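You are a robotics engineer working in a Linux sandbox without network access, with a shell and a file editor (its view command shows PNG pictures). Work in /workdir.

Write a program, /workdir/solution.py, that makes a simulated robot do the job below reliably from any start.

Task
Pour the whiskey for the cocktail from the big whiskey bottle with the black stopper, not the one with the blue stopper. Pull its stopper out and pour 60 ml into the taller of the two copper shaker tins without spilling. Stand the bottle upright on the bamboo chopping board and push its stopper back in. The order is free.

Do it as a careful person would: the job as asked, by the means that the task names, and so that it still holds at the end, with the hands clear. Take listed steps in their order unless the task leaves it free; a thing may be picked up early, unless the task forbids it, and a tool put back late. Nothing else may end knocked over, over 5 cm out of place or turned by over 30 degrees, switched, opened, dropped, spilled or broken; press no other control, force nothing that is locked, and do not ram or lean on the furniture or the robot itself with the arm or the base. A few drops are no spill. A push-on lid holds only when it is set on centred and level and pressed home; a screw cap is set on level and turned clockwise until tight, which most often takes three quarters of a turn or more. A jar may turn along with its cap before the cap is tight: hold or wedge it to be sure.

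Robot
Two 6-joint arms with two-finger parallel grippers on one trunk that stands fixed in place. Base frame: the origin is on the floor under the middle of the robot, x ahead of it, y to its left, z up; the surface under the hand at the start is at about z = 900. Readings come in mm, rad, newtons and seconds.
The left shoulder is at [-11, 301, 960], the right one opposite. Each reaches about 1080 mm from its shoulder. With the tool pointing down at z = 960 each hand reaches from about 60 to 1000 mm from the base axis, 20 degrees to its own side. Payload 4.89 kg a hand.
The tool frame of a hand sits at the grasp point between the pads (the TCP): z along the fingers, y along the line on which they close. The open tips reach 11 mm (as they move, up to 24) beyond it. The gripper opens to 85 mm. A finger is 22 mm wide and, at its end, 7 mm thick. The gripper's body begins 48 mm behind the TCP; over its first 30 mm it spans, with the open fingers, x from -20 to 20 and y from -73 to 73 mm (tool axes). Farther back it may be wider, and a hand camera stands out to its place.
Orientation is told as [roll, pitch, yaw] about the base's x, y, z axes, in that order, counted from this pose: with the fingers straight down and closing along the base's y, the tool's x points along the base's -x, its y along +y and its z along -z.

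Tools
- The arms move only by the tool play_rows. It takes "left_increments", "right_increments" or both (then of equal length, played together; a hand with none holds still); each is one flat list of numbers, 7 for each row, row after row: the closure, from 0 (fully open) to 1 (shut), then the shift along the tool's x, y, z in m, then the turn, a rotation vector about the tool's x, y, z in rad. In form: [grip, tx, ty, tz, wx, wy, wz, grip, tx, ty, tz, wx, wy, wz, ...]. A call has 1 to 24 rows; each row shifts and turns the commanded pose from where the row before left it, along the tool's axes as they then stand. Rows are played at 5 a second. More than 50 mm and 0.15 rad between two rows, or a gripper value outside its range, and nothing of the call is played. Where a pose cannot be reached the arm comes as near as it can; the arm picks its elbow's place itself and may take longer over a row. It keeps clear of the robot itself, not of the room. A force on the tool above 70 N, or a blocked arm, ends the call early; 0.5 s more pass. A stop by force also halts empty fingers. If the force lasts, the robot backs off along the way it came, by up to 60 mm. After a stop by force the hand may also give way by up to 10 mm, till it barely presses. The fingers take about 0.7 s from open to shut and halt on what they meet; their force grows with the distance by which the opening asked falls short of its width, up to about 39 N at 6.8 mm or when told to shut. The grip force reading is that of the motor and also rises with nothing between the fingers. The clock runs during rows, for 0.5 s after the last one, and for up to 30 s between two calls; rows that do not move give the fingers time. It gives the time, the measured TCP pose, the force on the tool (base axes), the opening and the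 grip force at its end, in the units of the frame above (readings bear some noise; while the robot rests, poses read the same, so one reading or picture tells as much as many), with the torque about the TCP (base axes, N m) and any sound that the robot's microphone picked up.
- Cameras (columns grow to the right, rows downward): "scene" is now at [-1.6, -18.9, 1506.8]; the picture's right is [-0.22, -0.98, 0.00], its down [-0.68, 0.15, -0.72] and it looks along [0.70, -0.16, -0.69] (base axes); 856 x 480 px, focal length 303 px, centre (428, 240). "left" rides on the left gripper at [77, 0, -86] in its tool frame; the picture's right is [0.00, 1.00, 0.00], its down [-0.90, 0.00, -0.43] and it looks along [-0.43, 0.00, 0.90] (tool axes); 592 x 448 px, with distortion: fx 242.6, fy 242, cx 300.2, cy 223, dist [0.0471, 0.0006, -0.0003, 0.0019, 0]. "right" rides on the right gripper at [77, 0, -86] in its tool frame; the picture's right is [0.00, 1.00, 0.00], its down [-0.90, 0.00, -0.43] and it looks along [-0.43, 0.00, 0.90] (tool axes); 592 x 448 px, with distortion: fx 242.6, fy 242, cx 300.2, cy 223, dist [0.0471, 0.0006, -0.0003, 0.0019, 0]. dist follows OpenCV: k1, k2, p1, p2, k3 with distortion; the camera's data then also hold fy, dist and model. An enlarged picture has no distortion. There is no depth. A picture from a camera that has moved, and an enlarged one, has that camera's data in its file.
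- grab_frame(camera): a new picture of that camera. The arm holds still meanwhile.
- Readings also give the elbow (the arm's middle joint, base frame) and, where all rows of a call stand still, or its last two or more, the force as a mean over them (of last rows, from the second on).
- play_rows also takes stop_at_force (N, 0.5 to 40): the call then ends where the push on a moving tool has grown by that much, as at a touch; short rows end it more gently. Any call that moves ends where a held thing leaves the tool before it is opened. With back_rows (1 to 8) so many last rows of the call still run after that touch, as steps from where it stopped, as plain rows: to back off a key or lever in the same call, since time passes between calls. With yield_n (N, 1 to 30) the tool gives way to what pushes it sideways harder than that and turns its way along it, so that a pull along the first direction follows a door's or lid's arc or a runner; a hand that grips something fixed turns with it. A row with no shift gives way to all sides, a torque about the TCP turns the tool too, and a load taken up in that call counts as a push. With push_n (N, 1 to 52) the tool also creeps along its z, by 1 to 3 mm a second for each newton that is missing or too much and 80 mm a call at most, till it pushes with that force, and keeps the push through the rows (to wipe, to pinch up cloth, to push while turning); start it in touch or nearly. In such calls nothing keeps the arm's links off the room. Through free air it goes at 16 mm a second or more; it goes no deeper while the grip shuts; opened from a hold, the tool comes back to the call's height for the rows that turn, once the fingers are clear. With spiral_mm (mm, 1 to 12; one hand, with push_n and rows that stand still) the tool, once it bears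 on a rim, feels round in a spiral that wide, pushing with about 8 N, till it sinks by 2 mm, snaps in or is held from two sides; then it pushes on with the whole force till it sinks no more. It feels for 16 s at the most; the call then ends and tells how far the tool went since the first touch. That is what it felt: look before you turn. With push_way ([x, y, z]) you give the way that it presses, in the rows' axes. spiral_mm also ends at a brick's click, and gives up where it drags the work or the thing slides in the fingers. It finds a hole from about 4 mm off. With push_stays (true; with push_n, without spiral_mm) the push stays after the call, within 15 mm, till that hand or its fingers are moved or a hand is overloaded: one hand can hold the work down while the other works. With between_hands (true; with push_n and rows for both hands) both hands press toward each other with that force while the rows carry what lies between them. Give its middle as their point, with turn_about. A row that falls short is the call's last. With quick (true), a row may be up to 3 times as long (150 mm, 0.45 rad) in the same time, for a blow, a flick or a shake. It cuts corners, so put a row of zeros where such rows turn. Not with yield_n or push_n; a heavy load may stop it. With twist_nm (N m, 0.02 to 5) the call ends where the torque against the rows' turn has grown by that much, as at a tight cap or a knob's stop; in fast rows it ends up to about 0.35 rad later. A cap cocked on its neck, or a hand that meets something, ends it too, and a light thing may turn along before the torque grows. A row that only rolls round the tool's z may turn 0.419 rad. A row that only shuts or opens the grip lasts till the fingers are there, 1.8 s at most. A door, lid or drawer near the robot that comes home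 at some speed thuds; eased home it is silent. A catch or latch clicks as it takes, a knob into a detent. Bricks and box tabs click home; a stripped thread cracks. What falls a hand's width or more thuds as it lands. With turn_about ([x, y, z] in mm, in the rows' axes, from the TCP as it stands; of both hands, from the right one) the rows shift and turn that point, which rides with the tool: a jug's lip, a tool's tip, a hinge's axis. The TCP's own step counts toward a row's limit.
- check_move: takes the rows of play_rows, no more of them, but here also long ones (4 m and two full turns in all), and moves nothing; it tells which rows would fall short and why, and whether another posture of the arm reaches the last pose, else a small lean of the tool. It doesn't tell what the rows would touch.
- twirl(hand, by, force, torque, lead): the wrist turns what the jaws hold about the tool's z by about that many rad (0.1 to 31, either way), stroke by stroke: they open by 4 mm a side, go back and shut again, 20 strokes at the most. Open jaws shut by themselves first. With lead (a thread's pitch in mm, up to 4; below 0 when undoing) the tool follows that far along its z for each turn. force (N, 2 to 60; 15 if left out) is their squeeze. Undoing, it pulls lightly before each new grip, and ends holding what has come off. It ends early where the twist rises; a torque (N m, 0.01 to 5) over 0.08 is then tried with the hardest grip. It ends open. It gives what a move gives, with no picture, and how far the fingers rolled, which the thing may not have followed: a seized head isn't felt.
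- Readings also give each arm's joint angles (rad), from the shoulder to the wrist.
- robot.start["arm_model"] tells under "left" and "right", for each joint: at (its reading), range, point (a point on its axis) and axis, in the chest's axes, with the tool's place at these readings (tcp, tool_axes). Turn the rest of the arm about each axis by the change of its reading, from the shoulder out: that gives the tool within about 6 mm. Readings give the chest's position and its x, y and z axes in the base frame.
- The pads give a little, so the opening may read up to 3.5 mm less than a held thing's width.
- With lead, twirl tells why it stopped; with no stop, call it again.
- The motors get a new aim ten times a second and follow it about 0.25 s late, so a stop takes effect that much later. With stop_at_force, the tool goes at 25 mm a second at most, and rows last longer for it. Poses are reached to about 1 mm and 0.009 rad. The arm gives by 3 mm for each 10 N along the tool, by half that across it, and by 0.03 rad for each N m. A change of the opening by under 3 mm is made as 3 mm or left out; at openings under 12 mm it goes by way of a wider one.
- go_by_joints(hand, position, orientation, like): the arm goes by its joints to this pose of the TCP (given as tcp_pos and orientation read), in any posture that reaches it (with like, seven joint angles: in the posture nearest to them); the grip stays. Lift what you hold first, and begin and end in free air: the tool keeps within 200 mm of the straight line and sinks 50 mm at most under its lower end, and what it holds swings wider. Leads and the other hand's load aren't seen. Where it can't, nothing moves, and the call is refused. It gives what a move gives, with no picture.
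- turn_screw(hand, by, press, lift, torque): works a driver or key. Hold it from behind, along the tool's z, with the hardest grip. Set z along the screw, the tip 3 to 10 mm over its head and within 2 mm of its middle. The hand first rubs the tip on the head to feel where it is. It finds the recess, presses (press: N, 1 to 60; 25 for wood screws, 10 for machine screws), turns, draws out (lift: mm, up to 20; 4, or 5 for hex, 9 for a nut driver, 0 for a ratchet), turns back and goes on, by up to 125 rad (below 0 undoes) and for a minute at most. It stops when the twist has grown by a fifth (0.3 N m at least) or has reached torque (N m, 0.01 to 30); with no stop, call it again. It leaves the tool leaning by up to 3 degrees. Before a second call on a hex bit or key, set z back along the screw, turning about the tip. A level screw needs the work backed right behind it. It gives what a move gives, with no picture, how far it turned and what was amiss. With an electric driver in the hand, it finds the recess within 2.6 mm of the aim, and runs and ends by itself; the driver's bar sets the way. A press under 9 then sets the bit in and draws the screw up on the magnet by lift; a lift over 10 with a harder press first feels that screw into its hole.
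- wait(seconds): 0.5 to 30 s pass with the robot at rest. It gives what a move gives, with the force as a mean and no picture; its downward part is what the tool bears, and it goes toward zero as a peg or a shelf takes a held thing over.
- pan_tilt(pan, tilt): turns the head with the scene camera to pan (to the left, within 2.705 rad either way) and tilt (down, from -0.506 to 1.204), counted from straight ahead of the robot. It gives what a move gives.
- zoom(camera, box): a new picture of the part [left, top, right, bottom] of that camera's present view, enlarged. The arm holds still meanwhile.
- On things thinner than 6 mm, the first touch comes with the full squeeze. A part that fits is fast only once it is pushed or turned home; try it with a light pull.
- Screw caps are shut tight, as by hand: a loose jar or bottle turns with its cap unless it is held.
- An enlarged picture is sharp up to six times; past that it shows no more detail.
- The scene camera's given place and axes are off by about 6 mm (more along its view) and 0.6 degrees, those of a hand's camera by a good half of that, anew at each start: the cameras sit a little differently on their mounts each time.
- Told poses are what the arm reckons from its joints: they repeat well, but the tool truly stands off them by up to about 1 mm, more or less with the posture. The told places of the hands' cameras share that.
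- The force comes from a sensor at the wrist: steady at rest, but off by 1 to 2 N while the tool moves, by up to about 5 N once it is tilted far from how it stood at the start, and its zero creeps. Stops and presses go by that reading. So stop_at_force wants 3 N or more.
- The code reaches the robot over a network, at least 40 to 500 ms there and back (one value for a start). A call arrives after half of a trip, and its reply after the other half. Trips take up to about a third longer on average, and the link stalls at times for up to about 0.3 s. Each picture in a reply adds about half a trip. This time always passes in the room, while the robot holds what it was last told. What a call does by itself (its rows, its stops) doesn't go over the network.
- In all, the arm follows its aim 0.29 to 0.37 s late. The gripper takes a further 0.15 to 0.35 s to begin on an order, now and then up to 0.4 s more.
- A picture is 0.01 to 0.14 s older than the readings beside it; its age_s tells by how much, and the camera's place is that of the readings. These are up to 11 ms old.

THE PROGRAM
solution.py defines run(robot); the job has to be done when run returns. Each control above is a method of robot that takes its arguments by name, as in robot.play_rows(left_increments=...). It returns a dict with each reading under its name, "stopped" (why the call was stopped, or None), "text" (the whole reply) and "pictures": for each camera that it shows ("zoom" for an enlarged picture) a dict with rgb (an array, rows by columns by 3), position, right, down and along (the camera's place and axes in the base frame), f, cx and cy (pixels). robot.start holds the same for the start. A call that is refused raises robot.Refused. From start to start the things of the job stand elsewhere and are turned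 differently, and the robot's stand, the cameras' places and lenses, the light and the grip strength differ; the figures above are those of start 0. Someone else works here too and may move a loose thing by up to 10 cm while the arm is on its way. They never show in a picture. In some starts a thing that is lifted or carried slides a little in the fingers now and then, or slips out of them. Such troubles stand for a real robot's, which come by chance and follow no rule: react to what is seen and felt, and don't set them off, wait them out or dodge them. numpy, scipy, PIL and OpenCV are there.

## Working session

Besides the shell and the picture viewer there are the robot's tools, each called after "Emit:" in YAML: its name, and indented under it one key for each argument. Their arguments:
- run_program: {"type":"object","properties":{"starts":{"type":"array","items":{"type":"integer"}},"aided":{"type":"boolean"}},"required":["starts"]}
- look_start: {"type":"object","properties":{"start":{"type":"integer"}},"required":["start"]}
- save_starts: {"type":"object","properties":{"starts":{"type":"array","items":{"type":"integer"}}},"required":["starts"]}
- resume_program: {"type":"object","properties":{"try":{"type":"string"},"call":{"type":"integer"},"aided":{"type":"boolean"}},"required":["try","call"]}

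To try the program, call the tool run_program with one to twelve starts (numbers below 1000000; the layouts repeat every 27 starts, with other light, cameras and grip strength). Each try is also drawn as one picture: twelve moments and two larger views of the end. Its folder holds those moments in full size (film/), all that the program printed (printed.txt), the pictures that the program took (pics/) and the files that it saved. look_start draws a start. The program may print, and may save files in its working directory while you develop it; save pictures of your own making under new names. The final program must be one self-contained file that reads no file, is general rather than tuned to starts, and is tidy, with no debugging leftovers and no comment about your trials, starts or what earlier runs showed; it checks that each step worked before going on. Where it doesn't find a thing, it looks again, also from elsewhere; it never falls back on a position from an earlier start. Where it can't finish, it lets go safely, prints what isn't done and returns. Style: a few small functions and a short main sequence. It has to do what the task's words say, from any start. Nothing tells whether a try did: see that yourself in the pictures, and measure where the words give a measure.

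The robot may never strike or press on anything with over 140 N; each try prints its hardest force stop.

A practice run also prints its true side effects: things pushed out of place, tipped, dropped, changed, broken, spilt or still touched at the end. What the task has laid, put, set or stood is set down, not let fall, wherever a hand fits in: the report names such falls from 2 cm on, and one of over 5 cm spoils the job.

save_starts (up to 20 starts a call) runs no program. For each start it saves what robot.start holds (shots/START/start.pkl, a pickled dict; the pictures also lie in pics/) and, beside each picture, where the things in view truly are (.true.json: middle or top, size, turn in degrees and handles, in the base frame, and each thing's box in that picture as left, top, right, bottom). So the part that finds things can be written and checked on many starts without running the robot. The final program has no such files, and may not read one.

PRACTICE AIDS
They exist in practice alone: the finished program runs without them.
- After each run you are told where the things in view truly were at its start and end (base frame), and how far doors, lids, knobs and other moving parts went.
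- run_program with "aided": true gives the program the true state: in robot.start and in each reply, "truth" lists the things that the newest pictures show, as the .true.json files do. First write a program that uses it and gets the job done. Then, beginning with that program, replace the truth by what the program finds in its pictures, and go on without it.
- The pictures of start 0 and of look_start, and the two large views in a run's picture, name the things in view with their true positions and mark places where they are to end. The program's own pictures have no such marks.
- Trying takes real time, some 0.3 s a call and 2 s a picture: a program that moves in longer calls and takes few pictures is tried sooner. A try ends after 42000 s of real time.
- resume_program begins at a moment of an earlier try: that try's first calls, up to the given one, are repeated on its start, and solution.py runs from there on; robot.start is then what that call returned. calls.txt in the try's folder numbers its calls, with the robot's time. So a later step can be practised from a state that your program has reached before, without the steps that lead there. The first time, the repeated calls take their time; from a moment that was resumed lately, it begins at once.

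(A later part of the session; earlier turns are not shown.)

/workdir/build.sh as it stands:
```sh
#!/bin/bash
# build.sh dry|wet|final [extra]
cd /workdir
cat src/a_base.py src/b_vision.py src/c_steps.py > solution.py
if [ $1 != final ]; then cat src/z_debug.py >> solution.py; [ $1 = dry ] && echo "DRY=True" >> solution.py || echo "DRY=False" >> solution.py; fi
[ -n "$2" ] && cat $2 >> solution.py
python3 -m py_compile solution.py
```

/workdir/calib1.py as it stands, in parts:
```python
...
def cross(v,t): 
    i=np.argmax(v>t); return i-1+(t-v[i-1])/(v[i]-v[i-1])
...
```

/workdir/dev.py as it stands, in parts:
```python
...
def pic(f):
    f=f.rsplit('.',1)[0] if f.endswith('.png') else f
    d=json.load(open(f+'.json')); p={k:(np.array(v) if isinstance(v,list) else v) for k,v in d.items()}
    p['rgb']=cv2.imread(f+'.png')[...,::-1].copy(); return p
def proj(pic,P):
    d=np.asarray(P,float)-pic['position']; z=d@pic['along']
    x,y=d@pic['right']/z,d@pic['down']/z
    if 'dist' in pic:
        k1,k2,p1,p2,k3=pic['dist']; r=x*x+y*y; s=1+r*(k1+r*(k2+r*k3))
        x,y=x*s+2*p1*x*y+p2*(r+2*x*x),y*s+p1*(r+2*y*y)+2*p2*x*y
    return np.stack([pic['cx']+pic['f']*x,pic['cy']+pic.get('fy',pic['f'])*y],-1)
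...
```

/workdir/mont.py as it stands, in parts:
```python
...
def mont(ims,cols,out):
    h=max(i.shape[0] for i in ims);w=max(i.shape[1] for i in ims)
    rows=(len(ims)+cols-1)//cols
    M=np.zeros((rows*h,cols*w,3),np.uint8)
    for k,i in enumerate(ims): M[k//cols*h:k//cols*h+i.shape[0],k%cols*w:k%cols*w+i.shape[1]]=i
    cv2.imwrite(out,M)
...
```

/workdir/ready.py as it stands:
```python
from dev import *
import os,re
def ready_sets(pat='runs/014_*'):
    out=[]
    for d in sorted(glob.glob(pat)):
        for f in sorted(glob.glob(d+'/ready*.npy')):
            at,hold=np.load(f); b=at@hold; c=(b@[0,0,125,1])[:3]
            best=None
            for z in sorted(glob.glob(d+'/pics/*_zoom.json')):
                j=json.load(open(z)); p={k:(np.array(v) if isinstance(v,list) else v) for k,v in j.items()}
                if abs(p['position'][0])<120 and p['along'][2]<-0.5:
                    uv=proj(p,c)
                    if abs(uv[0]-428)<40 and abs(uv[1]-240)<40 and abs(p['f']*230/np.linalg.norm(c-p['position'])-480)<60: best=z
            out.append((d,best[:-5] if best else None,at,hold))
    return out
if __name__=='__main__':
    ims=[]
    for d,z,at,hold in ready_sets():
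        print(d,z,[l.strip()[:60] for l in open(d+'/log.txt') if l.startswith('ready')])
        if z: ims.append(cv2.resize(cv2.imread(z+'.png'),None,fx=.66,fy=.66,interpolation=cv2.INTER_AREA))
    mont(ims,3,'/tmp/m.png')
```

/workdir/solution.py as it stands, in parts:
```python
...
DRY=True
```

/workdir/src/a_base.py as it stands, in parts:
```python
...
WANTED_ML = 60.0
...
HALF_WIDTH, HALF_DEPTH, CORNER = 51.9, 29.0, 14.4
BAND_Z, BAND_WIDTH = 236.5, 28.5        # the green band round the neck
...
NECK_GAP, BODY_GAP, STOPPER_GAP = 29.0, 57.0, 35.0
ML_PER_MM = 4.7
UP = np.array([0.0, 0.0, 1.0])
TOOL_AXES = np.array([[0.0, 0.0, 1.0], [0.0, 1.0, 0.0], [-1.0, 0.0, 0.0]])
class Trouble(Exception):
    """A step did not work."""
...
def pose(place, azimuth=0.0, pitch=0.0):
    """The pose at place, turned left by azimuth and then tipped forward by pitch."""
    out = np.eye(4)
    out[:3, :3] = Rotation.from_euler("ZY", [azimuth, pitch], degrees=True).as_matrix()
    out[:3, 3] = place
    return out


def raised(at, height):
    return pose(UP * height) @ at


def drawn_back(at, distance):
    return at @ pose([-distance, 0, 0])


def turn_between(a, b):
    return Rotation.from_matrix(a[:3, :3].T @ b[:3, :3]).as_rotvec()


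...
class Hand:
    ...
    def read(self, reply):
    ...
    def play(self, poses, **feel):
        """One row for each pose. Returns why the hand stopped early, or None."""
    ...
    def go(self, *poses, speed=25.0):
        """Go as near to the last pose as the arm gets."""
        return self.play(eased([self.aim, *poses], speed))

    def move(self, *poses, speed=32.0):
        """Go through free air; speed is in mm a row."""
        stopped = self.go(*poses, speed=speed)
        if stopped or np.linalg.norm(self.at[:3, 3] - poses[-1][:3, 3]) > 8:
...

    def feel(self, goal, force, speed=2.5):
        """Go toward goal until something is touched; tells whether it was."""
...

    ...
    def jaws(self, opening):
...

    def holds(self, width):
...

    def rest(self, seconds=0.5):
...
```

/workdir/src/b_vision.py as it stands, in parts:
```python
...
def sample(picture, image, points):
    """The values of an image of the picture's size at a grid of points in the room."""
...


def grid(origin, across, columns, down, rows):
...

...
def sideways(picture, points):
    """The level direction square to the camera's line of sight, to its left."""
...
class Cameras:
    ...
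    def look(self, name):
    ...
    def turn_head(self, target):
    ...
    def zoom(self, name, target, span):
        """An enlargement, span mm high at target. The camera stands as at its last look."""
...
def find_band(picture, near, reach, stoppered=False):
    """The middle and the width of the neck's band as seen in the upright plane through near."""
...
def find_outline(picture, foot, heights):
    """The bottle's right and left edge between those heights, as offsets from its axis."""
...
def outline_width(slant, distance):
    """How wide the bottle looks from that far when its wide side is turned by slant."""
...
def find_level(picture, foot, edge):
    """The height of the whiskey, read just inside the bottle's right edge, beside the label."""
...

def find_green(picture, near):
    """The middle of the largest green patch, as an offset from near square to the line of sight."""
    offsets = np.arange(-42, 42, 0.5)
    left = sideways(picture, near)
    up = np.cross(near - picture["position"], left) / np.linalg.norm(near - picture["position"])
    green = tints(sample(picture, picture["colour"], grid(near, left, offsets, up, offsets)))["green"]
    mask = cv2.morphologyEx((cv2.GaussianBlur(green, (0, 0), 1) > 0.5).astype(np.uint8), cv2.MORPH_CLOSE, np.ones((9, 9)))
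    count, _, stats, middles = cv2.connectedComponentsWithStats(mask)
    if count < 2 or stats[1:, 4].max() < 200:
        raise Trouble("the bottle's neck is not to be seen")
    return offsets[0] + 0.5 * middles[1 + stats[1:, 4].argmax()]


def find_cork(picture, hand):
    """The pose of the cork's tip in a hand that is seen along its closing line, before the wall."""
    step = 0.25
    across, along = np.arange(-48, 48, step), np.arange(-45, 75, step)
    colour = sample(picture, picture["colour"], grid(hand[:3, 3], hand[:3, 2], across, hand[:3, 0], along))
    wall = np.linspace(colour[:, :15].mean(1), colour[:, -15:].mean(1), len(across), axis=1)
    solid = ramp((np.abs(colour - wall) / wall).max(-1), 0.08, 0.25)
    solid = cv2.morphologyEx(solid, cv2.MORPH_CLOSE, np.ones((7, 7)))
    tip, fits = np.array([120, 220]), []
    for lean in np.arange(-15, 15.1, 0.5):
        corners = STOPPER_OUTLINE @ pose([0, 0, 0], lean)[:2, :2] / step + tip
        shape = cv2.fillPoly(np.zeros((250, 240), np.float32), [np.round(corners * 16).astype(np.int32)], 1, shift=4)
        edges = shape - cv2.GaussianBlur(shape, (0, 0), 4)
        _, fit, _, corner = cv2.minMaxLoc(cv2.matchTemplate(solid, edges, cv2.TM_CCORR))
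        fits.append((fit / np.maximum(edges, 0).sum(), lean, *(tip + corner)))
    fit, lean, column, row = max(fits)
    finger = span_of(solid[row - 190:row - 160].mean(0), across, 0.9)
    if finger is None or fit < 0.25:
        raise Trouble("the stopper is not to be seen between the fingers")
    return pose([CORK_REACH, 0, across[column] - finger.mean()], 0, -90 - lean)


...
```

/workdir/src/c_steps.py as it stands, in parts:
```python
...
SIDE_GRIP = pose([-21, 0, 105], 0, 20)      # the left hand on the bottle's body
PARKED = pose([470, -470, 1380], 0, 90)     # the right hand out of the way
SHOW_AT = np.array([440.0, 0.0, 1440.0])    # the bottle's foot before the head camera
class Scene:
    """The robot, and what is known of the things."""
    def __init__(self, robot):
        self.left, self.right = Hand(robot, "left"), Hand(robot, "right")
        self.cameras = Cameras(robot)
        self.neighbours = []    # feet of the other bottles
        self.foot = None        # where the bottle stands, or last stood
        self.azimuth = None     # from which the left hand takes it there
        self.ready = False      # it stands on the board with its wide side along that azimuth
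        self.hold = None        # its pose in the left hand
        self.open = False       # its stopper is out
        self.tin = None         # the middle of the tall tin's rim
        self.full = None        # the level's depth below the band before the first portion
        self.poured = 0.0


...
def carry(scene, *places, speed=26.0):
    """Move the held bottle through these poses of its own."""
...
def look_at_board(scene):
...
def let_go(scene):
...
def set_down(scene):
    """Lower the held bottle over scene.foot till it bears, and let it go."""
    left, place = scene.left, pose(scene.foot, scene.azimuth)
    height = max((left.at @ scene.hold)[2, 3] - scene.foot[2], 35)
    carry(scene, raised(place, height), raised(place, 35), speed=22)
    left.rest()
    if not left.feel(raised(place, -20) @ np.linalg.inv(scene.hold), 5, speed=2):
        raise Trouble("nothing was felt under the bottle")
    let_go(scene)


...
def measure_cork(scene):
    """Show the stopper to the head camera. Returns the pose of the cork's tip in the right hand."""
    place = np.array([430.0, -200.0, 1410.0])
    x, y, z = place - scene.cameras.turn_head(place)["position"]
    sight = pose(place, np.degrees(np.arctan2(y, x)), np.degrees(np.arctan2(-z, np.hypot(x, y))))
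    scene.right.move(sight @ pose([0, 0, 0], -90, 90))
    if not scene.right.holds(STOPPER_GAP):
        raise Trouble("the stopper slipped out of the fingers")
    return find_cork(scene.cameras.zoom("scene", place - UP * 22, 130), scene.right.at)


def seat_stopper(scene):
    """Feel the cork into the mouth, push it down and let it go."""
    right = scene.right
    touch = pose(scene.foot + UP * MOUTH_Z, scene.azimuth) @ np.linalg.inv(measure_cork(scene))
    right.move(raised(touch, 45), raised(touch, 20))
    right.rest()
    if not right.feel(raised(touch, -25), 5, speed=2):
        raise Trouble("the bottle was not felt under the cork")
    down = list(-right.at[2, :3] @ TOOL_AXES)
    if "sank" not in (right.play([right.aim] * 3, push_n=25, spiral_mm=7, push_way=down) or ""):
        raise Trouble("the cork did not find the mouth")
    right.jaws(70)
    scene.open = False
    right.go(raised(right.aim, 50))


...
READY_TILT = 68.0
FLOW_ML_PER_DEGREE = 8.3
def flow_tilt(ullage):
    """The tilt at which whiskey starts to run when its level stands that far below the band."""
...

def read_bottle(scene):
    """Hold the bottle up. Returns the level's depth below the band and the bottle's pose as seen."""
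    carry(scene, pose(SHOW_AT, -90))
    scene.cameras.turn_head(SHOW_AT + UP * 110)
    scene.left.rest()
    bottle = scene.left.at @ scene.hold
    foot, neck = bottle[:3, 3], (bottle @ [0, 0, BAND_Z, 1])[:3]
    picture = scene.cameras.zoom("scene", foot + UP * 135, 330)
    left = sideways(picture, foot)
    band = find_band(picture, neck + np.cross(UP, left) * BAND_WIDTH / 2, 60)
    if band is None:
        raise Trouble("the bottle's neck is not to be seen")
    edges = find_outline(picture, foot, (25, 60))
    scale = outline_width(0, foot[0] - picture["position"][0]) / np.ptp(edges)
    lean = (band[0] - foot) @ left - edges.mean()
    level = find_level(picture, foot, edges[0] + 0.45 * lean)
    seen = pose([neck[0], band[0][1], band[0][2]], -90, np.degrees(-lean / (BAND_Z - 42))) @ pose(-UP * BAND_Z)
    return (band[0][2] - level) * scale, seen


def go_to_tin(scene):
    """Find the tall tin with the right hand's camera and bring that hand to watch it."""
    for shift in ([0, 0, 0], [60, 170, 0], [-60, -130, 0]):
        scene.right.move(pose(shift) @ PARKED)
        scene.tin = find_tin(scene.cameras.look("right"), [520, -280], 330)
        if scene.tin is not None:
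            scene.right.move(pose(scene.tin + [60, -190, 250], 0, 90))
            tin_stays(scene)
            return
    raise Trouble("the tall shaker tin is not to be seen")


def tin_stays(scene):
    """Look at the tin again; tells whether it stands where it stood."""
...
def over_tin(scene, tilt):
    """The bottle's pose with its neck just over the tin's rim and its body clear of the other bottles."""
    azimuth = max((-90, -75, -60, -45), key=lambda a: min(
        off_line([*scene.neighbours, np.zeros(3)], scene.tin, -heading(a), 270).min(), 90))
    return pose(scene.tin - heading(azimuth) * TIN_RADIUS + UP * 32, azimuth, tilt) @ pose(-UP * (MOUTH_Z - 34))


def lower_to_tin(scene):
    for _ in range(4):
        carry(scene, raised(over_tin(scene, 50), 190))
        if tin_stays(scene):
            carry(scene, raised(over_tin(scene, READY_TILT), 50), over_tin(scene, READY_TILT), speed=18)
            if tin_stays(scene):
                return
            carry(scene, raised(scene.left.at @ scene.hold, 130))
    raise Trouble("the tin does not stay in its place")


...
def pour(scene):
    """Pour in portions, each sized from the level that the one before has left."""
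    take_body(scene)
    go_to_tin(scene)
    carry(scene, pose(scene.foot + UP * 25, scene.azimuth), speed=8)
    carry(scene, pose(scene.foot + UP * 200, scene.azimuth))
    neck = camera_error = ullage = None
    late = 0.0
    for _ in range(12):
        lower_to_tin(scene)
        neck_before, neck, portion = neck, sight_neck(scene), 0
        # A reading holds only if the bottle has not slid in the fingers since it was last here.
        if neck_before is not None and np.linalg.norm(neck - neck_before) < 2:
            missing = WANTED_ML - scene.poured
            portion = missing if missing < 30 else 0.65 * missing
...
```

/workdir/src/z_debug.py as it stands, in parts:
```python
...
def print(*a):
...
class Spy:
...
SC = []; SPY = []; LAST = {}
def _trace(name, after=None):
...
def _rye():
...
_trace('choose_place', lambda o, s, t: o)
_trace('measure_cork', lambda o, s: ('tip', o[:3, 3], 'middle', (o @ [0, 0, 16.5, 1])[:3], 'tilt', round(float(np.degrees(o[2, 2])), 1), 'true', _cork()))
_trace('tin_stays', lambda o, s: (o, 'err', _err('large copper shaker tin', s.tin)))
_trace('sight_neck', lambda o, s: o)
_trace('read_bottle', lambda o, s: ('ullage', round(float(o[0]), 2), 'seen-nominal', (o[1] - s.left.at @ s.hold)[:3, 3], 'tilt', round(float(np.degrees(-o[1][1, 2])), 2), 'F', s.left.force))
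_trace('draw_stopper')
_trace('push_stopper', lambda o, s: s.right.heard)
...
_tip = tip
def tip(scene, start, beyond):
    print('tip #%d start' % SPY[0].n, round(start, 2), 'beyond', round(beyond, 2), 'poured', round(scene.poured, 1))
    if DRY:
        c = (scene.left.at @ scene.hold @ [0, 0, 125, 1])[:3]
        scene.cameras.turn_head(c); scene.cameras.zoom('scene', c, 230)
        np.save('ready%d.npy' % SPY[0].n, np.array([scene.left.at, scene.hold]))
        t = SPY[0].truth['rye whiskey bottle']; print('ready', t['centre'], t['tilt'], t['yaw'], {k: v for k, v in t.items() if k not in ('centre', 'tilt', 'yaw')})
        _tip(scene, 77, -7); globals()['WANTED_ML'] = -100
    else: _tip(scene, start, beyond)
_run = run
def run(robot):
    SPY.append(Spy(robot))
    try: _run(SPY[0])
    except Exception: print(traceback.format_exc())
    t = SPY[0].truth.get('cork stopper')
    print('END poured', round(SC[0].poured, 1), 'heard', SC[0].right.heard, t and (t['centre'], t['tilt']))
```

View /tmp/m.png

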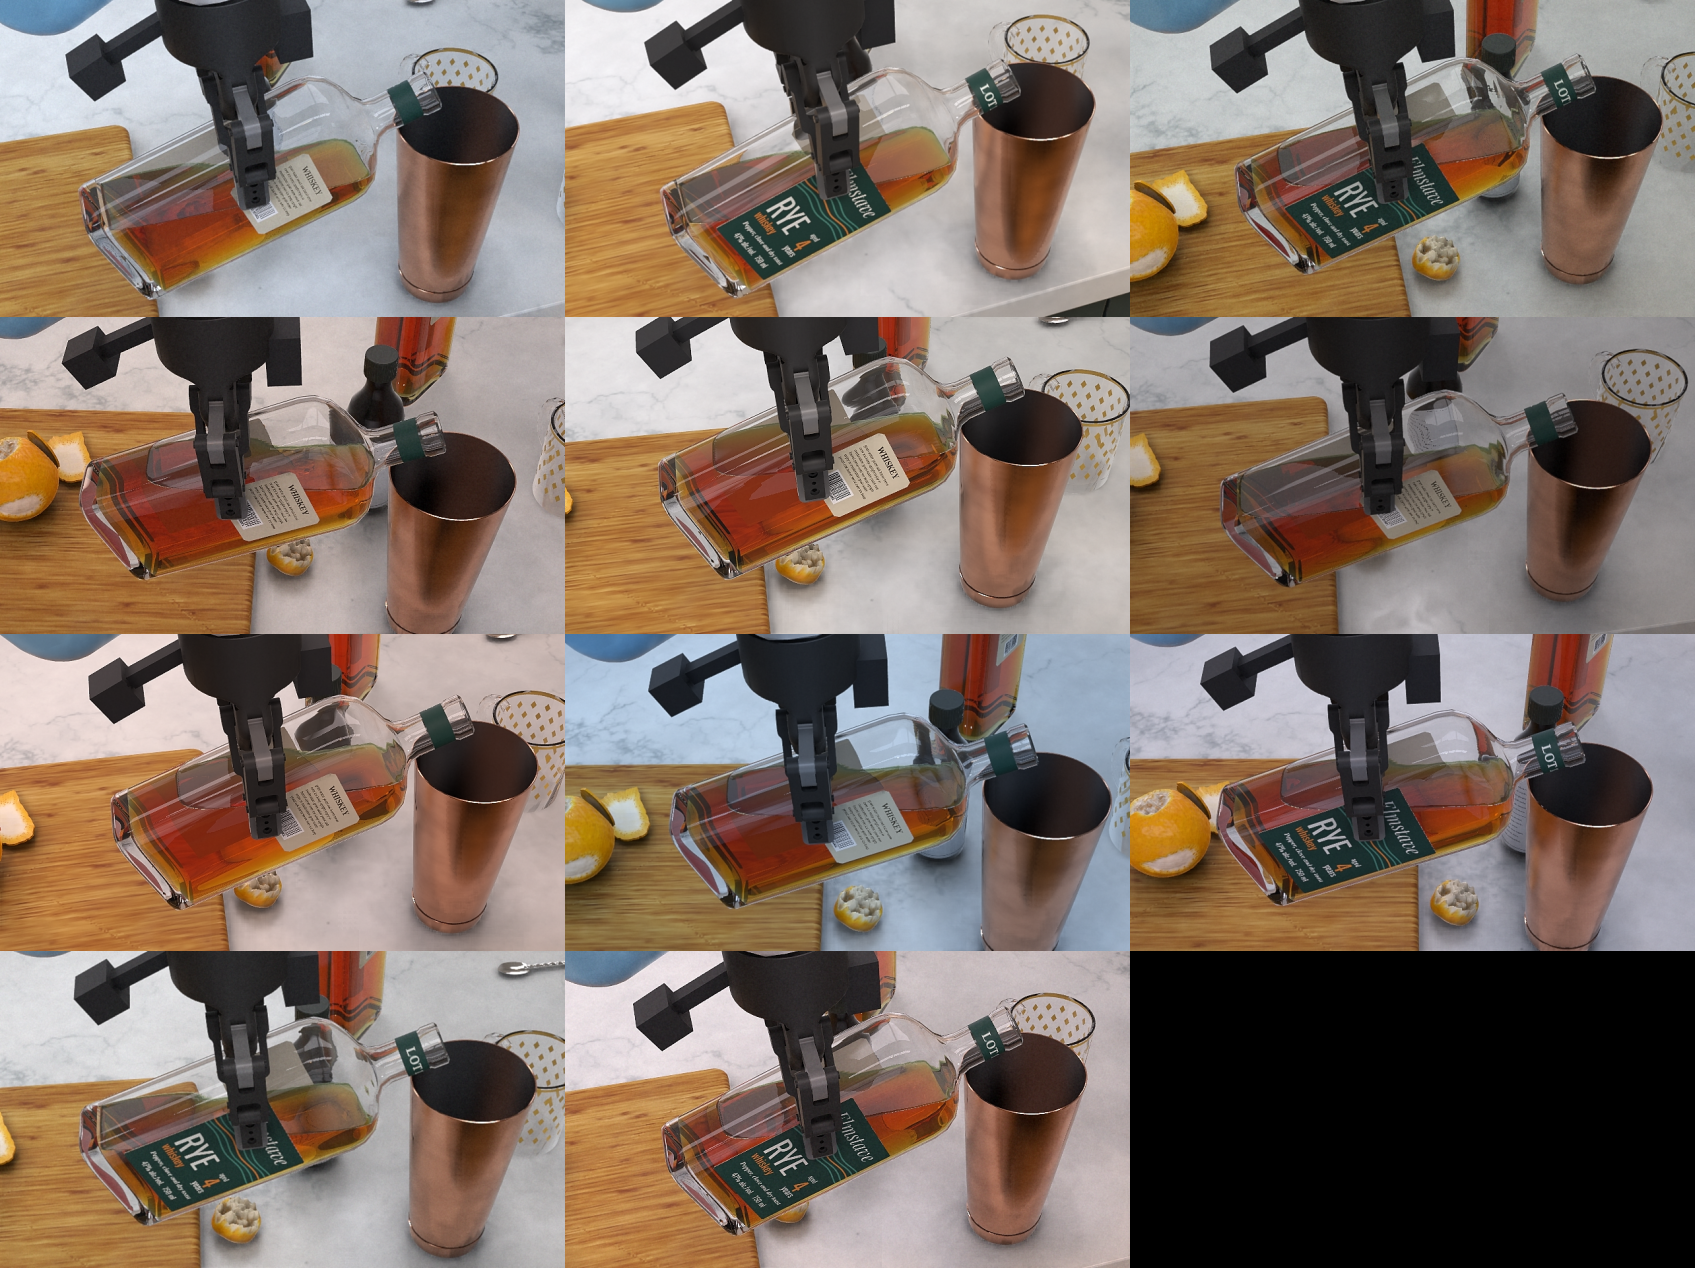

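```bash
cd /workdir && cat > t9.py <<'EOF'
from ready import *
exec(open('src/a_base.py').read()+open('src/b_vision.py').read())
def find_lean(picture, bottle, xs=(-62,62), zs=(15,165)):
    across, along = np.arange(*xs, 0.4), np.arange(*zs, 1.0)
    leans = np.arange(-9, 9.01, 0.1); sharp=[]
    side = np.sign((picture["position"] - bottle[:3, 3]) @ bottle[:3, 1])
    for lean in leans:
        face = bottle @ pose([0, side * HALF_DEPTH, 90], 0, lean)
        strip = sample(picture, picture["colour"], grid(face[:3, 3], face[:3, 0], across, face[:3, 2], along - 90))
        sharp.append(np.square(np.diff(strip.mean(0), axis=0)).sum())
    sharp=np.array(sharp)
    return leans[np.argmax(cv2.GaussianBlur(sharp[None],(0,0),2))], sharp.max()/np.median(sharp), sharp
ims=[]
for d,z,at,hold in ready_sets(sys.argv[1] if len(sys.argv)>1 else 'runs/014_*') if (sys:=__import__('sys')) else 0:
    p=pic(z+'.png'); p['colour']=p['rgb'].astype(np.float32)/200
    b=at@hold; l,q,sh=find_lean(p,b); l2,q2,_=find_lean(p,b,(0,62)); l3,q3,_=find_lean(p,b,(-120,-40))
    tr=[x.split(']')[1].split()[:2] for x in open(d+'/log.txt') if x.startswith('ready')]
    print(d,'believed %.2f'%np.degrees(np.arccos(b[2,2])),'lean %.1f (%.1f) lower %.1f (%.1f) upper %.1f (%.1f)'%(l,q,l2,q2,l3,q3),tr)
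    face=b@pose([0,-HALF_DEPTH,90])
    ims.append(sample(p,p['rgb'],grid(face[:3,3],face[:3,2],np.arange(-100,180,.5),face[:3,0],np.arange(-125,75,.5)))[...,::-1])
mont(ims[:9],3,'/tmp/m.png')
EOF
python3 t9.py
```

```text
runs/014_start10 believed 67.93 lean 1.6 (5.7) lower 1.7 (3.9) upper 1.3 (12.6) [['69', '92.0']]
runs/014_start12 believed 67.98 lean 0.9 (4.9) lower 1.0 (4.0) upper 0.5 (9.6) [['69', '-89.0']]
runs/014_start14 believed 67.99 lean -0.0 (4.3) lower 0.1 (5.7) upper -0.3 (8.8) [['68', '-89.0']]
runs/014_start15 believed 67.86 lean 0.9 (6.0) lower 0.9 (9.1) upper 0.5 (11.7) [['68', '89.0']]
runs/014_start17 believed 68.07 lean -0.0 (6.4) lower -0.0 (16.1) upper -0.3 (10.5) [['67', '87.0']]
runs/014_start18 believed 67.79 lean -0.5 (3.2) lower -0.6 (3.9) upper -0.7 (7.7) [['69', '88.0']]
runs/014_start19 believed 67.77 lean 1.0 (4.7) lower 0.9 (5.3) upper 0.5 (9.4) [['68', '88.0']]
runs/014_start20 believed 67.71 lean -0.2 (4.6) lower -0.2 (5.9) upper -0.5 (6.6) [['69', '92.0']]
runs/014_start21 believed 68.22 lean 0.1 (4.4) lower 0.2 (6.8) upper -0.2 (8.5) [['68', '-91.0']]
runs/014_start22 believed 68.12 lean -0.1 (4.3) lower -0.2 (5.1) upper -0.1 (7.8) [['69', '-90.0']]
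runs/014_start23 believed 67.62 lean -0.2 (5.6) lower -0.2 (6.8) upper -0.6 (8.1) [['68', '-90.0']]
```

View /tmp/m.png

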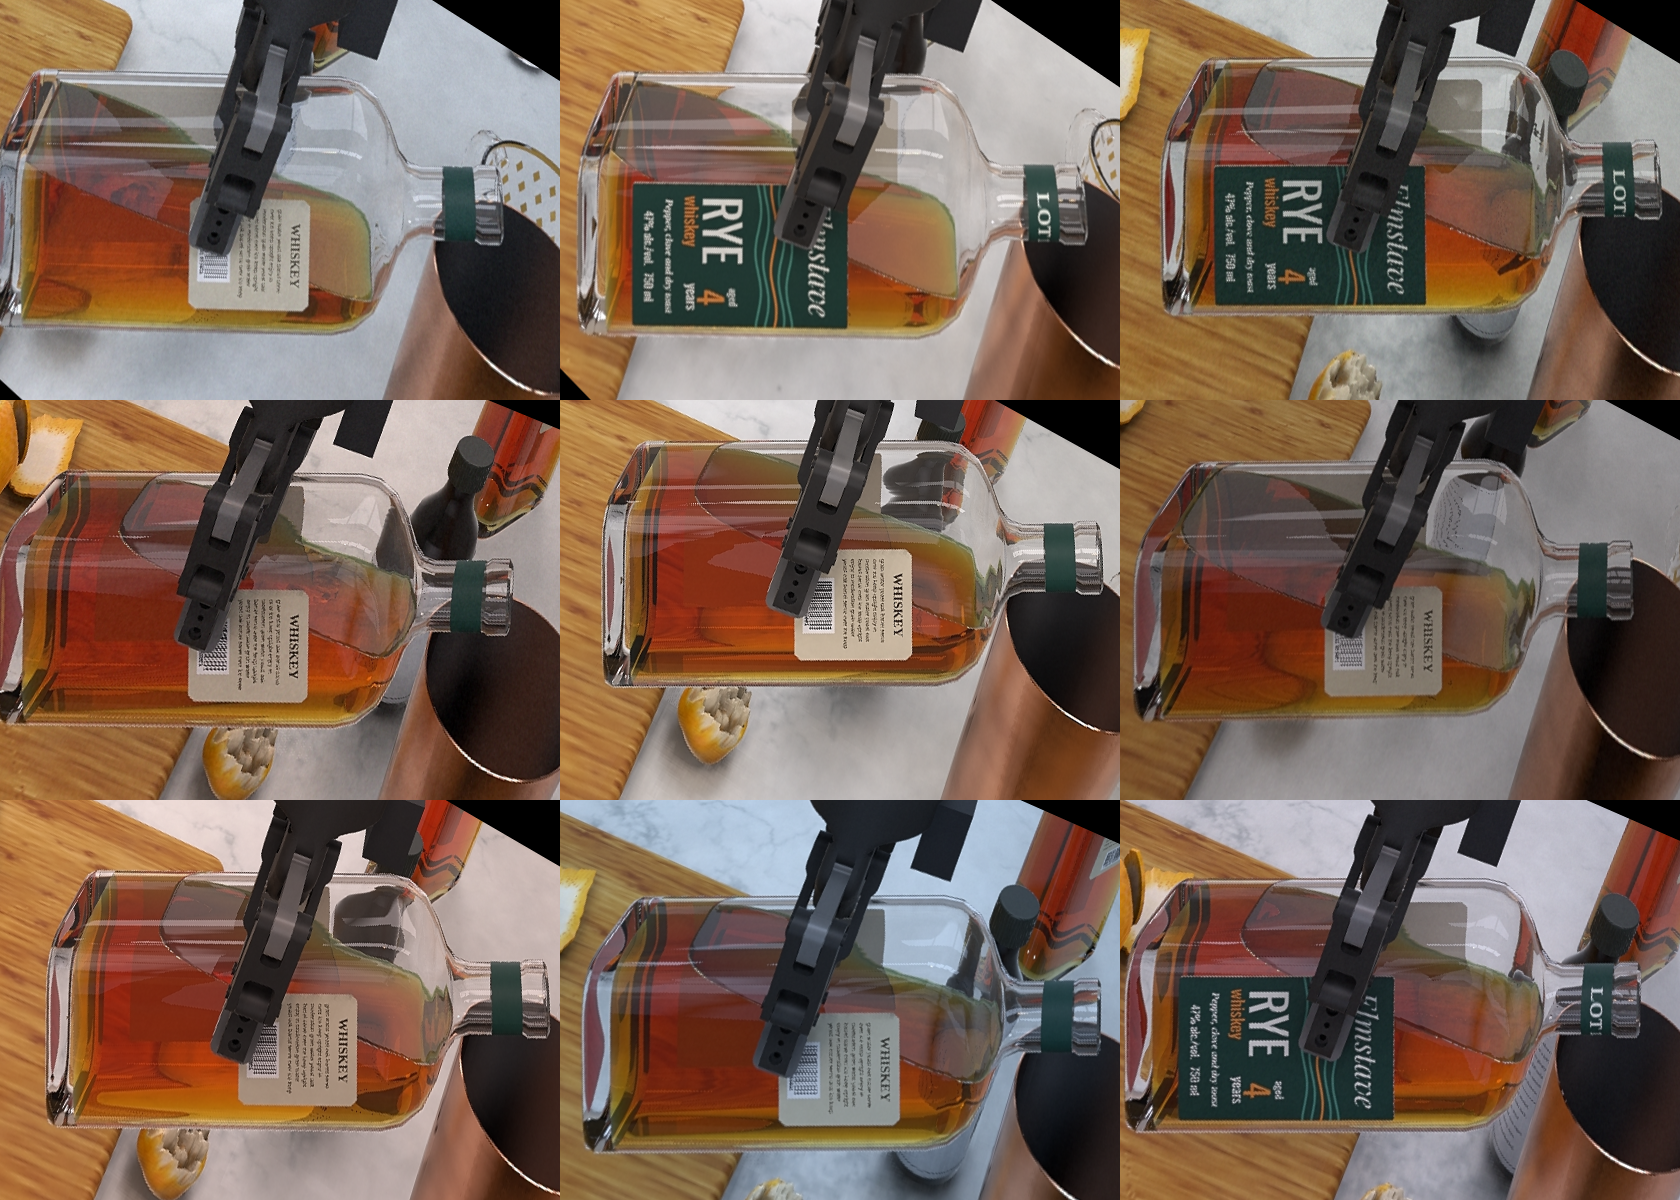

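```bash
cd /workdir && python3 - <<'EOF'
import re,glob,numpy as np
for d in sorted(glob.glob('runs/01[24]_*')):
    L=open(d+'/log.txt').read().split('\n'); out=[]
    for i,l in enumerate(L):
        if l.startswith('read_bottle'):
            w=float(L[i-1].split()[-1]); u=float(re.search(r"'ullage', ([\d.]+)",l)[1]); t=float(re.search(r"'tilt', ([-\d.]+)",l)[1])
            sn=np.array(re.search(r"nominal', array\(\[(.*?)\]",l)[1].split(','),float)
            out.append((u,w,t,sn))
    if len(out)>1:
        w0=out[0][1]
        print(d[5:],' | '.join('w %.1f tilt %.1f z %.0f  %+.1f/%+.1f ml'%(w,t,sn[2],(u-out[0][0])*4.7,(u*w/w0-out[0][0])*4.7) for u,w,t,sn in out))
EOF
ls runs/014_start22/pics | grep zoom.png | tr '\n' ' '; grep -n "read_bottle" runs/014_start22/log.txt | cut -c1-60
```

```text
012_start11 w 108.1 tilt 1.7 z -16  +0.0/-0.0 ml | w 107.7 tilt -0.7 z -20  +2.7/+0.8 ml
012_start17 w 106.5 tilt 0.9 z 14  +0.0/+0.0 ml | w 106.2 tilt -0.1 z 14  +2.1/+0.9 ml
012_start4 w 107.2 tilt 0.8 z -7  +0.0/+0.0 ml | w 107.3 tilt 0.4 z -10  -0.9/-0.6 ml
014_start10 w 107.0 tilt 1.1 z -5  +0.0/+0.0 ml | w 106.4 tilt 0.6 z -16  +3.0/-0.3 ml
014_start12 w 108.7 tilt -0.5 z 4  +0.0/+0.0 ml | w 108.9 tilt 1.9 z -10  -2.9/-1.9 ml
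014_start14 w 105.0 tilt -0.5 z 4  +0.0/+0.0 ml | w 104.9 tilt 0.1 z 3  +0.1/-0.3 ml
014_start15 w 105.7 tilt 1.2 z -6  +0.0/+0.0 ml | w 105.3 tilt 0.1 z -6  +2.9/+1.4 ml
014_start17 w 106.6 tilt 0.8 z 14  +0.0/+0.0 ml | w 106.6 tilt -0.3 z 14  -0.6/-0.6 ml
014_start18 w 106.3 tilt -5.1 z -5  +0.0/+0.0 ml | w 104.1 tilt -0.3 z -6  +13.6/+3.1 ml
014_start19 w 104.6 tilt 0.6 z 1  +0.0/+0.0 ml | w 104.4 tilt 0.1 z 1  +1.3/+0.5 ml
014_start20 w 106.3 tilt -0.5 z -2  +0.0/+0.0 ml | w 106.1 tilt -0.1 z -8  +0.6/-0.2 ml
014_start21 w 105.9 tilt 0.4 z -1  +0.0/+0.0 ml | w 105.7 tilt 0.5 z -5  -0.4/-1.1 ml
014_start22 w 107.7 tilt 0.4 z -9  +0.0/+0.0 ml | w 108.5 tilt -3.3 z -10  -4.5/-0.4 ml
014_start23 w 105.3 tilt -0.7 z 2  +0.0/+0.0 ml | w 105.6 tilt -0.1 z 2  +0.3/+1.5 ml
006_zoom.png 012_zoom.png 015_zoom.png 027_zoom.png 030_zoom.png 032_zoom.png 048_zoom.png 051_zoom.png 077_zoom.png 084_zoom.png 090_zoom.png 093_zoom.png 095_zoom.png 102_zoom.png 113_zoom.png 116_zoom.png 124_zoom.png 138_zoom.png 141_zoom.png 149_zoom.png 163_zoom.png 32:read_bottle #62-67 t=126.2 ('ullage', 119.1, 'seen-nomina
41:read_bottle #78-83 t=151.8 ('ullage', 118.14, 'seen-nomin
```

```bash
cd /workdir && python3 - <<'EOF'
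p='src/b_vision.py'; s=open(p).read()
a=s.index('def find_green'); b=s.index('def find_cork')
s=s[:a]+'''def find_lean(picture, bottle):
    """By how much the bottle's long edges are tipped beyond those of the given pose."""
    leans, across, along = np.arange(-9, 9.01, 0.1), np.arange(-120, 62, 0.4), np.arange(-75.0, 75.0)
    sharpness = []
    for lean in leans:
        face = bottle @ pose([0, -HALF_DEPTH, 90], 0, lean)
        strip = sample(picture, picture["colour"], grid(face[:3, 3], face[:3, 0], across, face[:3, 2], along))
        sharpness.append(np.square(np.diff(strip.mean(0), axis=0)).sum())
    if max(sharpness) < 2 * np.median(sharpness):
        raise Trouble("the bottle's edges are not to be seen")
    return leans[cv2.GaussianBlur(np.array([sharpness]), (0, 0), 2).argmax()]


'''+s[b:]
s=s.replace("(np.abs(colour - wall) / wall).max(-1)","(np.abs(colour - wall) / (wall + 0.02)).max(-1)")
s=s.replace("if finger is None or fit < 0.25:","if finger is None or fit < 0.25 or abs(across[column] - finger.mean()) > 14:")
s=s.replace("np.arange(-48, 48, step), np.arange(-45, 75, step)","np.arange(-48, 48, step), np.arange(-40, 75, step)")
open(p,'w').write(s)

p='src/c_steps.py'; s=open(p).read()
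s=s.replace('''        self.full = None        # the level's depth below the band before the first portion
        self.poured = 0.0
''','''        self.view_error = None  # of the head camera's place, as it looks at the level
        self.view_scale = None
        self.full = None        # the level's depth below the band before the first portion
        self.poured = 0.0
''')
s=s.replace("height = max((left.at @ scene.hold)[2, 3] - scene.foot[2], 35)","height = np.clip((left.at @ scene.hold)[2, 3] - scene.foot[2], 35, 300)")
s=s.replace('''scene.cameras.zoom("scene", place - UP * 22, 130), scene.right.at)''','''scene.cameras.zoom("scene", place - UP * 17, 140), scene.right.at)''')
a=s.index('    down = list(-right.at'); b=s.index('    right.jaws(70)\n    scene.open = False')
s=s[:a]+'''    if right.at[2, 3] > touch[2, 3] - 10:
        down = list(-right.at[2, :3] @ TOOL_AXES)
        if "sank" not in (right.play([right.aim] * 3, push_n=25, spiral_mm=7, push_way=down) or ""):
            raise Trouble("the cork did not find the mouth")
    if "snap" not in right.heard and np.linalg.norm((right.at[:3, 3] - scene.foot)[:2]) > 14:
        raise Trouble("the cork sank beside the neck")
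'''+s[b:]
a=s.index('def read_bottle'); b=s.index('def go_to_tin')
s=s[:a]+'''def sight_level(scene):
    """The level's depth below the band, and the bottle's pose, as the head camera sees them."""
    scene.cameras.turn_head(SHOW_AT + UP * 110)
    scene.left.rest()
    bottle = scene.left.at @ scene.hold
    foot, neck = bottle[:3, 3], (bottle @ [0, 0, BAND_Z, 1])[:3]
    picture = scene.cameras.zoom("scene", foot + UP * 135, 330)
    left = sideways(picture, foot)
    band = find_band(picture, neck + np.cross(UP, left) * BAND_WIDTH / 2, 60)
    if band is None:
        raise Trouble("the bottle's neck is not to be seen")
    edges = find_outline(picture, foot, (25, 60))
    lean = (band[0] - foot) @ left - edges.mean()
    depth = band[0][2] - find_level(picture, foot, edges[0] + 0.45 * lean)
    seen = pose([neck[0], band[0][1], band[0][2]], -90, np.degrees(-lean / (BAND_Z - 42))) @ pose(-UP * BAND_Z)
    return depth, outline_width(0, foot[0] - picture["position"][0]) / np.ptp(edges), seen


def read_ullage(scene):
    """Hold the bottle up straight, however it has slid. Returns the level's depth below the band."""
    for _ in range(5):
        carry(scene, pose(SHOW_AT, -90))
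        depth, scale, seen = sight_level(scene)
        if scene.view_error is None:
            scene.view_error = pose(((scene.left.at @ scene.hold - seen) @ [0, 0, SIDE_GRIP[2, 3], 1])[:3])
        before, scene.hold = scene.hold, np.linalg.inv(scene.left.at) @ scene.view_error @ seen
        if np.linalg.norm((np.linalg.inv(scene.hold) - SIDE_GRIP)[:3, 3]) > 24:
            raise Trouble("the bottle has slid far in the fingers")
        if np.linalg.norm(turn_between(before, scene.hold)) < 0.025 and abs(before - scene.hold)[:3, 3].max() < 6:
            scene.view_scale = scene.view_scale or scale
            return depth * scene.view_scale
    raise Trouble("the bottle keeps sliding in the fingers")


'''+s[b:]
s=s.replace("TIN_RADIUS + UP * 32, azimuth","TIN_RADIUS + UP * 38, azimuth")
a=s.index('def lower_to_tin'); b=s.index('def tip(')
s=s[:a]+'''def true_up(scene):
    """Take the held bottle's tilt from a picture. Tells whether it was about as believed."""
    bottle = scene.left.at @ scene.hold
    middle = (bottle @ [0, 0, 125, 1])[:3]
    scene.cameras.turn_head(middle)
    lean = find_lean(scene.cameras.zoom("scene", middle, 230), bottle)
    scene.hold = pose([0, 0, 0], 0, lean) @ scene.hold
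    return abs(lean) < 1.5


def lower_to_tin(scene):
    """Bring the neck over the tin, tipped a little short of pouring."""
    for _ in range(4):
        carry(scene, raised(over_tin(scene, 50), 190))
        if not tin_stays(scene):
            continue
        carry(scene, raised(over_tin(scene, READY_TILT), 50), over_tin(scene, READY_TILT), speed=18)
        for _ in range(3):
            steady = true_up(scene)
            if not tin_stays(scene):
                break
            if steady:
                return
            carry(scene, over_tin(scene, READY_TILT))
        carry(scene, raised(scene.left.at @ scene.hold, 130))
    raise Trouble("the tin or the bottle does not stay in its place")


'''+s[b:]
a=s.index('    neck = camera_error'); 
s=s[:a]+'''    ullage = read_ullage(scene)
    scene.full, late = scene.full or ullage, 0.0
    for _ in range(10):
        scene.poured = (ullage - scene.full) * ML_PER_MM
        missing = WANTED_ML - scene.poured
        if missing < 3:
            return set_down(scene)
        portion = missing if missing < 30 else 0.6 * missing
        lower_to_tin(scene)
        tip(scene, flow_tilt(ullage) + late, portion / FLOW_ML_PER_DEGREE)
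        carry(scene, raised(over_tin(scene, READY_TILT), 50), raised(over_tin(scene, 50), 190), speed=20)
        before, ullage = ullage, read_ullage(scene)
        late += (portion - (ullage - before) * ML_PER_MM) / FLOW_ML_PER_DEGREE
    raise Trouble("the whiskey does not run")


# ---------------------------------------------------------------- the job

def recover(scene):
    """After a trouble: stand the bottle down if it is held, and bring both hands clear."""
    left, right = scene.left, scene.right
    if not scene.open:
        right.jaws(70)
    right.go(raised(right.aim, max(1265 - right.aim[2, 3], 0)), PARKED)
    if scene.hold is None or left.gap < 20:
        left.jaws(85)
        left.go(drawn_back(left.aim, 85))
        scene.hold, scene.ready = None, False
        return
    height = (left.at @ scene.hold)[2, 3] - scene.foot[2]
    if abs(height) < 3:
        return let_go(scene)
    left.go(raised(left.aim, np.clip(300 - height, 0, 190)))
    set_down(scene)


def lay_stopper_down(scene):
    places = look_at_board(scene)[0]
    over = pose(places[(places[:, 0] + places[:, 1]).argmin()] + UP * 320, 0, 90)
    scene.right.move(over, raised(over, -250))
    if scene.right.feel(raised(over, -300), 4):
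        scene.right.jaws(70)
    scene.right.go(over)


def attempt(scene, step):
    """Do a step, starting it afresh after a trouble. Tells whether it was done."""
    for _ in range(5):
        try:
            step(scene)
            return True
        except (Trouble, scene.robot.Refused) as trouble:
            print("Trouble:", trouble)
            recover(scene)
    return False


def run(robot):
    scene = Scene(robot)
    poured = closed = False
    try:
        scene.right.go(PARKED, speed=32)
        if attempt(scene, draw_stopper):
            poured = attempt(scene, pour)
            closed = attempt(scene, push_stopper)
        if scene.open and scene.right.holds(STOPPER_GAP):
            lay_stopper_down(scene)
    except (Trouble, robot.Refused) as trouble:
        print("Trouble:", trouble)
    if not poured:
        print(f"Not done: pouring {WANTED_ML:.0f} ml; {scene.poured:.0f} ml were measured out.")
    if not closed:
        print("Not done: standing the bottle on the board with its stopper pushed back in.")
'''
s=s.replace("        self.left, self.right = Hand","        self.robot = robot\n        self.left, self.right = Hand")
open(p,'w').write(s)

p='src/z_debug.py'; s=open(p).read()
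a=s.index("_trace('sight_neck'"); b=s.index("_trace('draw_stopper')")
s=s[:a]+'''_trace('find_lean', lambda o, p, b: ('lean', round(float(o), 2), 'believed', round(float(np.degrees(np.arccos(b[2, 2]))), 2), 'true', _rye()))
_trace('sight_level', lambda o, s: ('depth', round(float(o[0]), 2), 'scale', round(float(o[1]), 4), 'seen-nominal', (o[2] - s.left.at @ s.hold)[:3, 3], 'tilt', round(float(np.degrees(-o[2][1, 2])), 2)))
_trace('read_ullage', lambda o, s: ('ullage', round(float(o), 2), 'ml', round(float((o - (s.full or o)) * ML_PER_MM), 1)))
'''+s[b:]
a=s.index("        c = (scene.left.at"); b=s.index("        _tip(scene, 77, -7)")
s=s[:a]+s[b:]
s=s.replace("    else: _tip(scene, start, beyond)\n","""    else:
        _tip(scene, start, beyond)
        b = scene.left.at @ scene.hold; print('   after tip:'); find_lean(scene.cameras.zoom('scene', (b @ [0, 0, 125, 1])[:3], 230), b)
""")
s=s.replace("""_run = run
def run(robot):
    SPY.append(Spy(robot))
    try: _run(SPY[0])
""","""_run = run
def run(robot):
    SPY.append(Spy(robot))
    try:
        _run(SPY[0])
        s = SC[0]
        if not DRY and not s.open and s.tin is not None:
            s.right.move(PARKED, pose(s.tin + [77, 0, 130], 0, 90)); s.cameras.look('right'); s.cameras.zoom('right', s.tin, 130)
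            s.right.move(PARKED)
""")
open(p,'w').write(s)
EOF
./build.sh dry; cat > t8.py <<'EOF'
from ready import *
exec(open('src/a_base.py').read()+open('src/b_vision.py').read().replace('    if finger is None or fit','    find_cork.fit=fit\n    if finger is None or fit'))
for d in sorted(glob.glob('runs/01[24]_*')):
    tr=[l.split("'true',")[1].strip() for l in open(d+'/log.txt') if l.startswith('measure_cork')]; k=0
    for z in sorted(glob.glob(d+'/pics/*_zoom.png')):
        p=pic(z)
        place = np.array([430.0, -200.0, 1410.0])
        if abs(p['position'][0])>120 or p['f']<1600 or np.abs(proj(p,place-UP*22)-[428,240]).max()>30: continue
        p['colour']=p['rgb'].astype(np.float32)/200; x,y,zz=place-p['position']
        hand = pose(place, np.degrees(np.arctan2(y, x)), np.degrees(np.arctan2(-zz, np.hypot(x, y))))@pose([0,0,0],-90,90)
        try: o=find_cork(p,hand); r='middle %.1f tilt %.1f fit %.2f'%((o@[0,0,16.5,1])[2],np.degrees(o[2,2]),find_cork.fit)
        except Trouble as t: r=str(t)+' %.2f'%find_cork.fit
        print(z[5:],r,tr[k] if k<len(tr) else ''); k+=1
for d,z,at,hold in ready_sets():
    p=pic(z+'.png'); p['colour']=p['rgb'].astype(np.float32)/200
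    print(d,[round(float(find_lean(p,at@pose([0,0,0],0,e)@hold)+e),1) for e in (-6,-2,0,2,6)])
EOF
python3 t8.py
```

```text
012_start11/pics/128_zoom.png middle 3.8 tilt 0.0 fit 0.50 (array([17.5, -0.4,  2.9]), 15))
012_start17/pics/146_zoom.png middle -0.4 tilt 0.0 fit 0.46 
012_start17/pics/165_zoom.png middle -0.4 tilt 0.0 fit 0.47 
012_start17/pics/184_zoom.png middle -0.7 tilt 0.5 fit 0.46 
012_start17/pics/203_zoom.png middle -0.5 tilt 0.5 fit 0.45 
012_start4/pics/119_zoom.png middle 1.0 tilt 0.0 fit 0.47 (array([19.6, -0. ,  1. ]), 17))
014_start10/pics/127_zoom.png middle 1.4 tilt 0.0 fit 0.45 (array([18.5,  0.2,  1.8]), 17))
014_start12/pics/126_zoom.png middle 1.4 tilt 0.5 fit 0.52 (array([19.4,  0.2,  1.7]), 18))
014_start14/pics/124_zoom.png middle -1.5 tilt -2.0 fit 0.40 (array([18.5,  0.3, -2.5]), 18))
014_start14/pics/148_zoom.png middle -1.3 tilt 13.9 fit 0.39 (array([18. ,  0.3, -3. ]), 24))
014_start14/pics/172_zoom.png middle -1.2 tilt 14.3 fit 0.39 (array([18.4,  0.2, -2.6]), 24))
014_start15/pics/125_zoom.png middle 1.1 tilt 1.5 fit 0.43 (array([17.9, -0.6,  1.3]), 24))
014_start15/pics/150_zoom.png middle 3.6 tilt 2.0 fit 0.42 (array([17.4, -0.7,  3. ]), 22))
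014_start15/pics/174_zoom.png middle 3.3 tilt 2.0 fit 0.42 (array([17.7, -0.3,  2.9]), 23))
014_start15/pics/197_zoom.png middle 5.8 tilt 2.0 fit 0.46 (array([17.1,  0.6,  5.7]), 22))
014_start17/pics/149_zoom.png middle -1.6 tilt 0.5 fit 0.48 
014_start17/pics/168_zoom.png middle -1.7 tilt 1.0 fit 0.47 
014_start17/pics/187_zoom.png middle -1.6 tilt 0.5 fit 0.48 
014_start17/pics/206_zoom.png middle -1.4 tilt -0.5 fit 0.46 
014_start18/pics/152_zoom.png middle -1.3 tilt -2.0 fit 0.39 (array([18.7, -0.1, -2. ]), 19))
014_start18/pics/177_zoom.png middle -4.1 tilt -2.0 fit 0.39 (array([19.7, -0.4, -4.2]), 22))
014_start18/pics/201_zoom.png middle -3.4 tilt -2.0 fit 0.39 (array([19.3, -0.1, -4.8]), 22))
014_start18/pics/224_zoom.png middle -3.9 tilt -2.0 fit 0.38 (array([19.7, -0.7, -5. ]), 22))
014_start19/pics/123_zoom.png middle 0.1 tilt 2.0 fit 0.41 (array([20.4, -0.4,  0.4]), 18))
014_start19/pics/148_zoom.png middle -0.3 tilt 10.9 fit 0.40 (array([19.4,  0.2,  0.4]), 20))
014_start19/pics/172_zoom.png the stopper is not to be seen between the fingers 0.23 (array([19.4,  0.1, -0.5]), 27))
014_start19/pics/191_zoom.png the stopper is not to be seen between the fingers 0.24 
014_start20/pics/123_zoom.png middle 1.1 tilt -0.5 fit 0.44 (array([17.3, -0.1,  0.2]), 23))
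014_start21/pics/132_zoom.png middle -2.5 tilt -0.5 fit 0.46 (array([20.1,  0.8, -3.2]), 21))
014_start22/pics/124_zoom.png middle -1.1 tilt -1.0 fit 0.52 (array([17.6, -0.1, -0.8]), 18))
014_start22/pics/149_zoom.png middle -0.7 tilt -2.0 fit 0.50 (array([18.3, -0.7, -0.9]), 23))
014_start23/pics/127_zoom.png middle 1.1 tilt -2.0 fit 0.47 (array([20.3,  0.4,  0.6]), 18))
014_start23/pics/152_zoom.png middle 0.9 tilt 14.3 fit 0.45 (array([20.1,  0.4,  0.8]), 22))
014_start23/pics/176_zoom.png middle 0.6 tilt 14.3 fit 0.44 (array([19.9,  0.2, -0. ]), 23))
014_start23/pics/199_zoom.png middle 0.6 tilt 14.3 fit 0.44 (array([20.4,  1.2,  0.7]), 23))
runs/014_start10 [1.3, 1.3, 1.3, 1.3, 1.3]
runs/014_start12 [0.6, 0.7, 0.7, 0.7, 0.7]
runs/014_start14 [-0.2, -0.2, -0.2, -0.3, -0.2]
runs/014_start15 [0.6, 0.6, 0.6, 0.6, 0.6]
runs/014_start17 [-0.1, -0.2, -0.2, -0.2, -0.2]
runs/014_start18 [-0.6, -0.6, -0.6, -0.7, -0.7]
runs/014_start19 [0.6, 0.6, 0.6, 0.6, 0.6]
runs/014_start20 [-0.5, -0.4, -0.4, -0.4, -0.4]
runs/014_start21 [-0.1, -0.1, -0.1, -0.1, -0.1]
runs/014_start22 [-0.1, -0.1, -0.1, -0.1, -0.1]
runs/014_start23 [-0.4, -0.3, -0.3, -0.4, -0.3]
```

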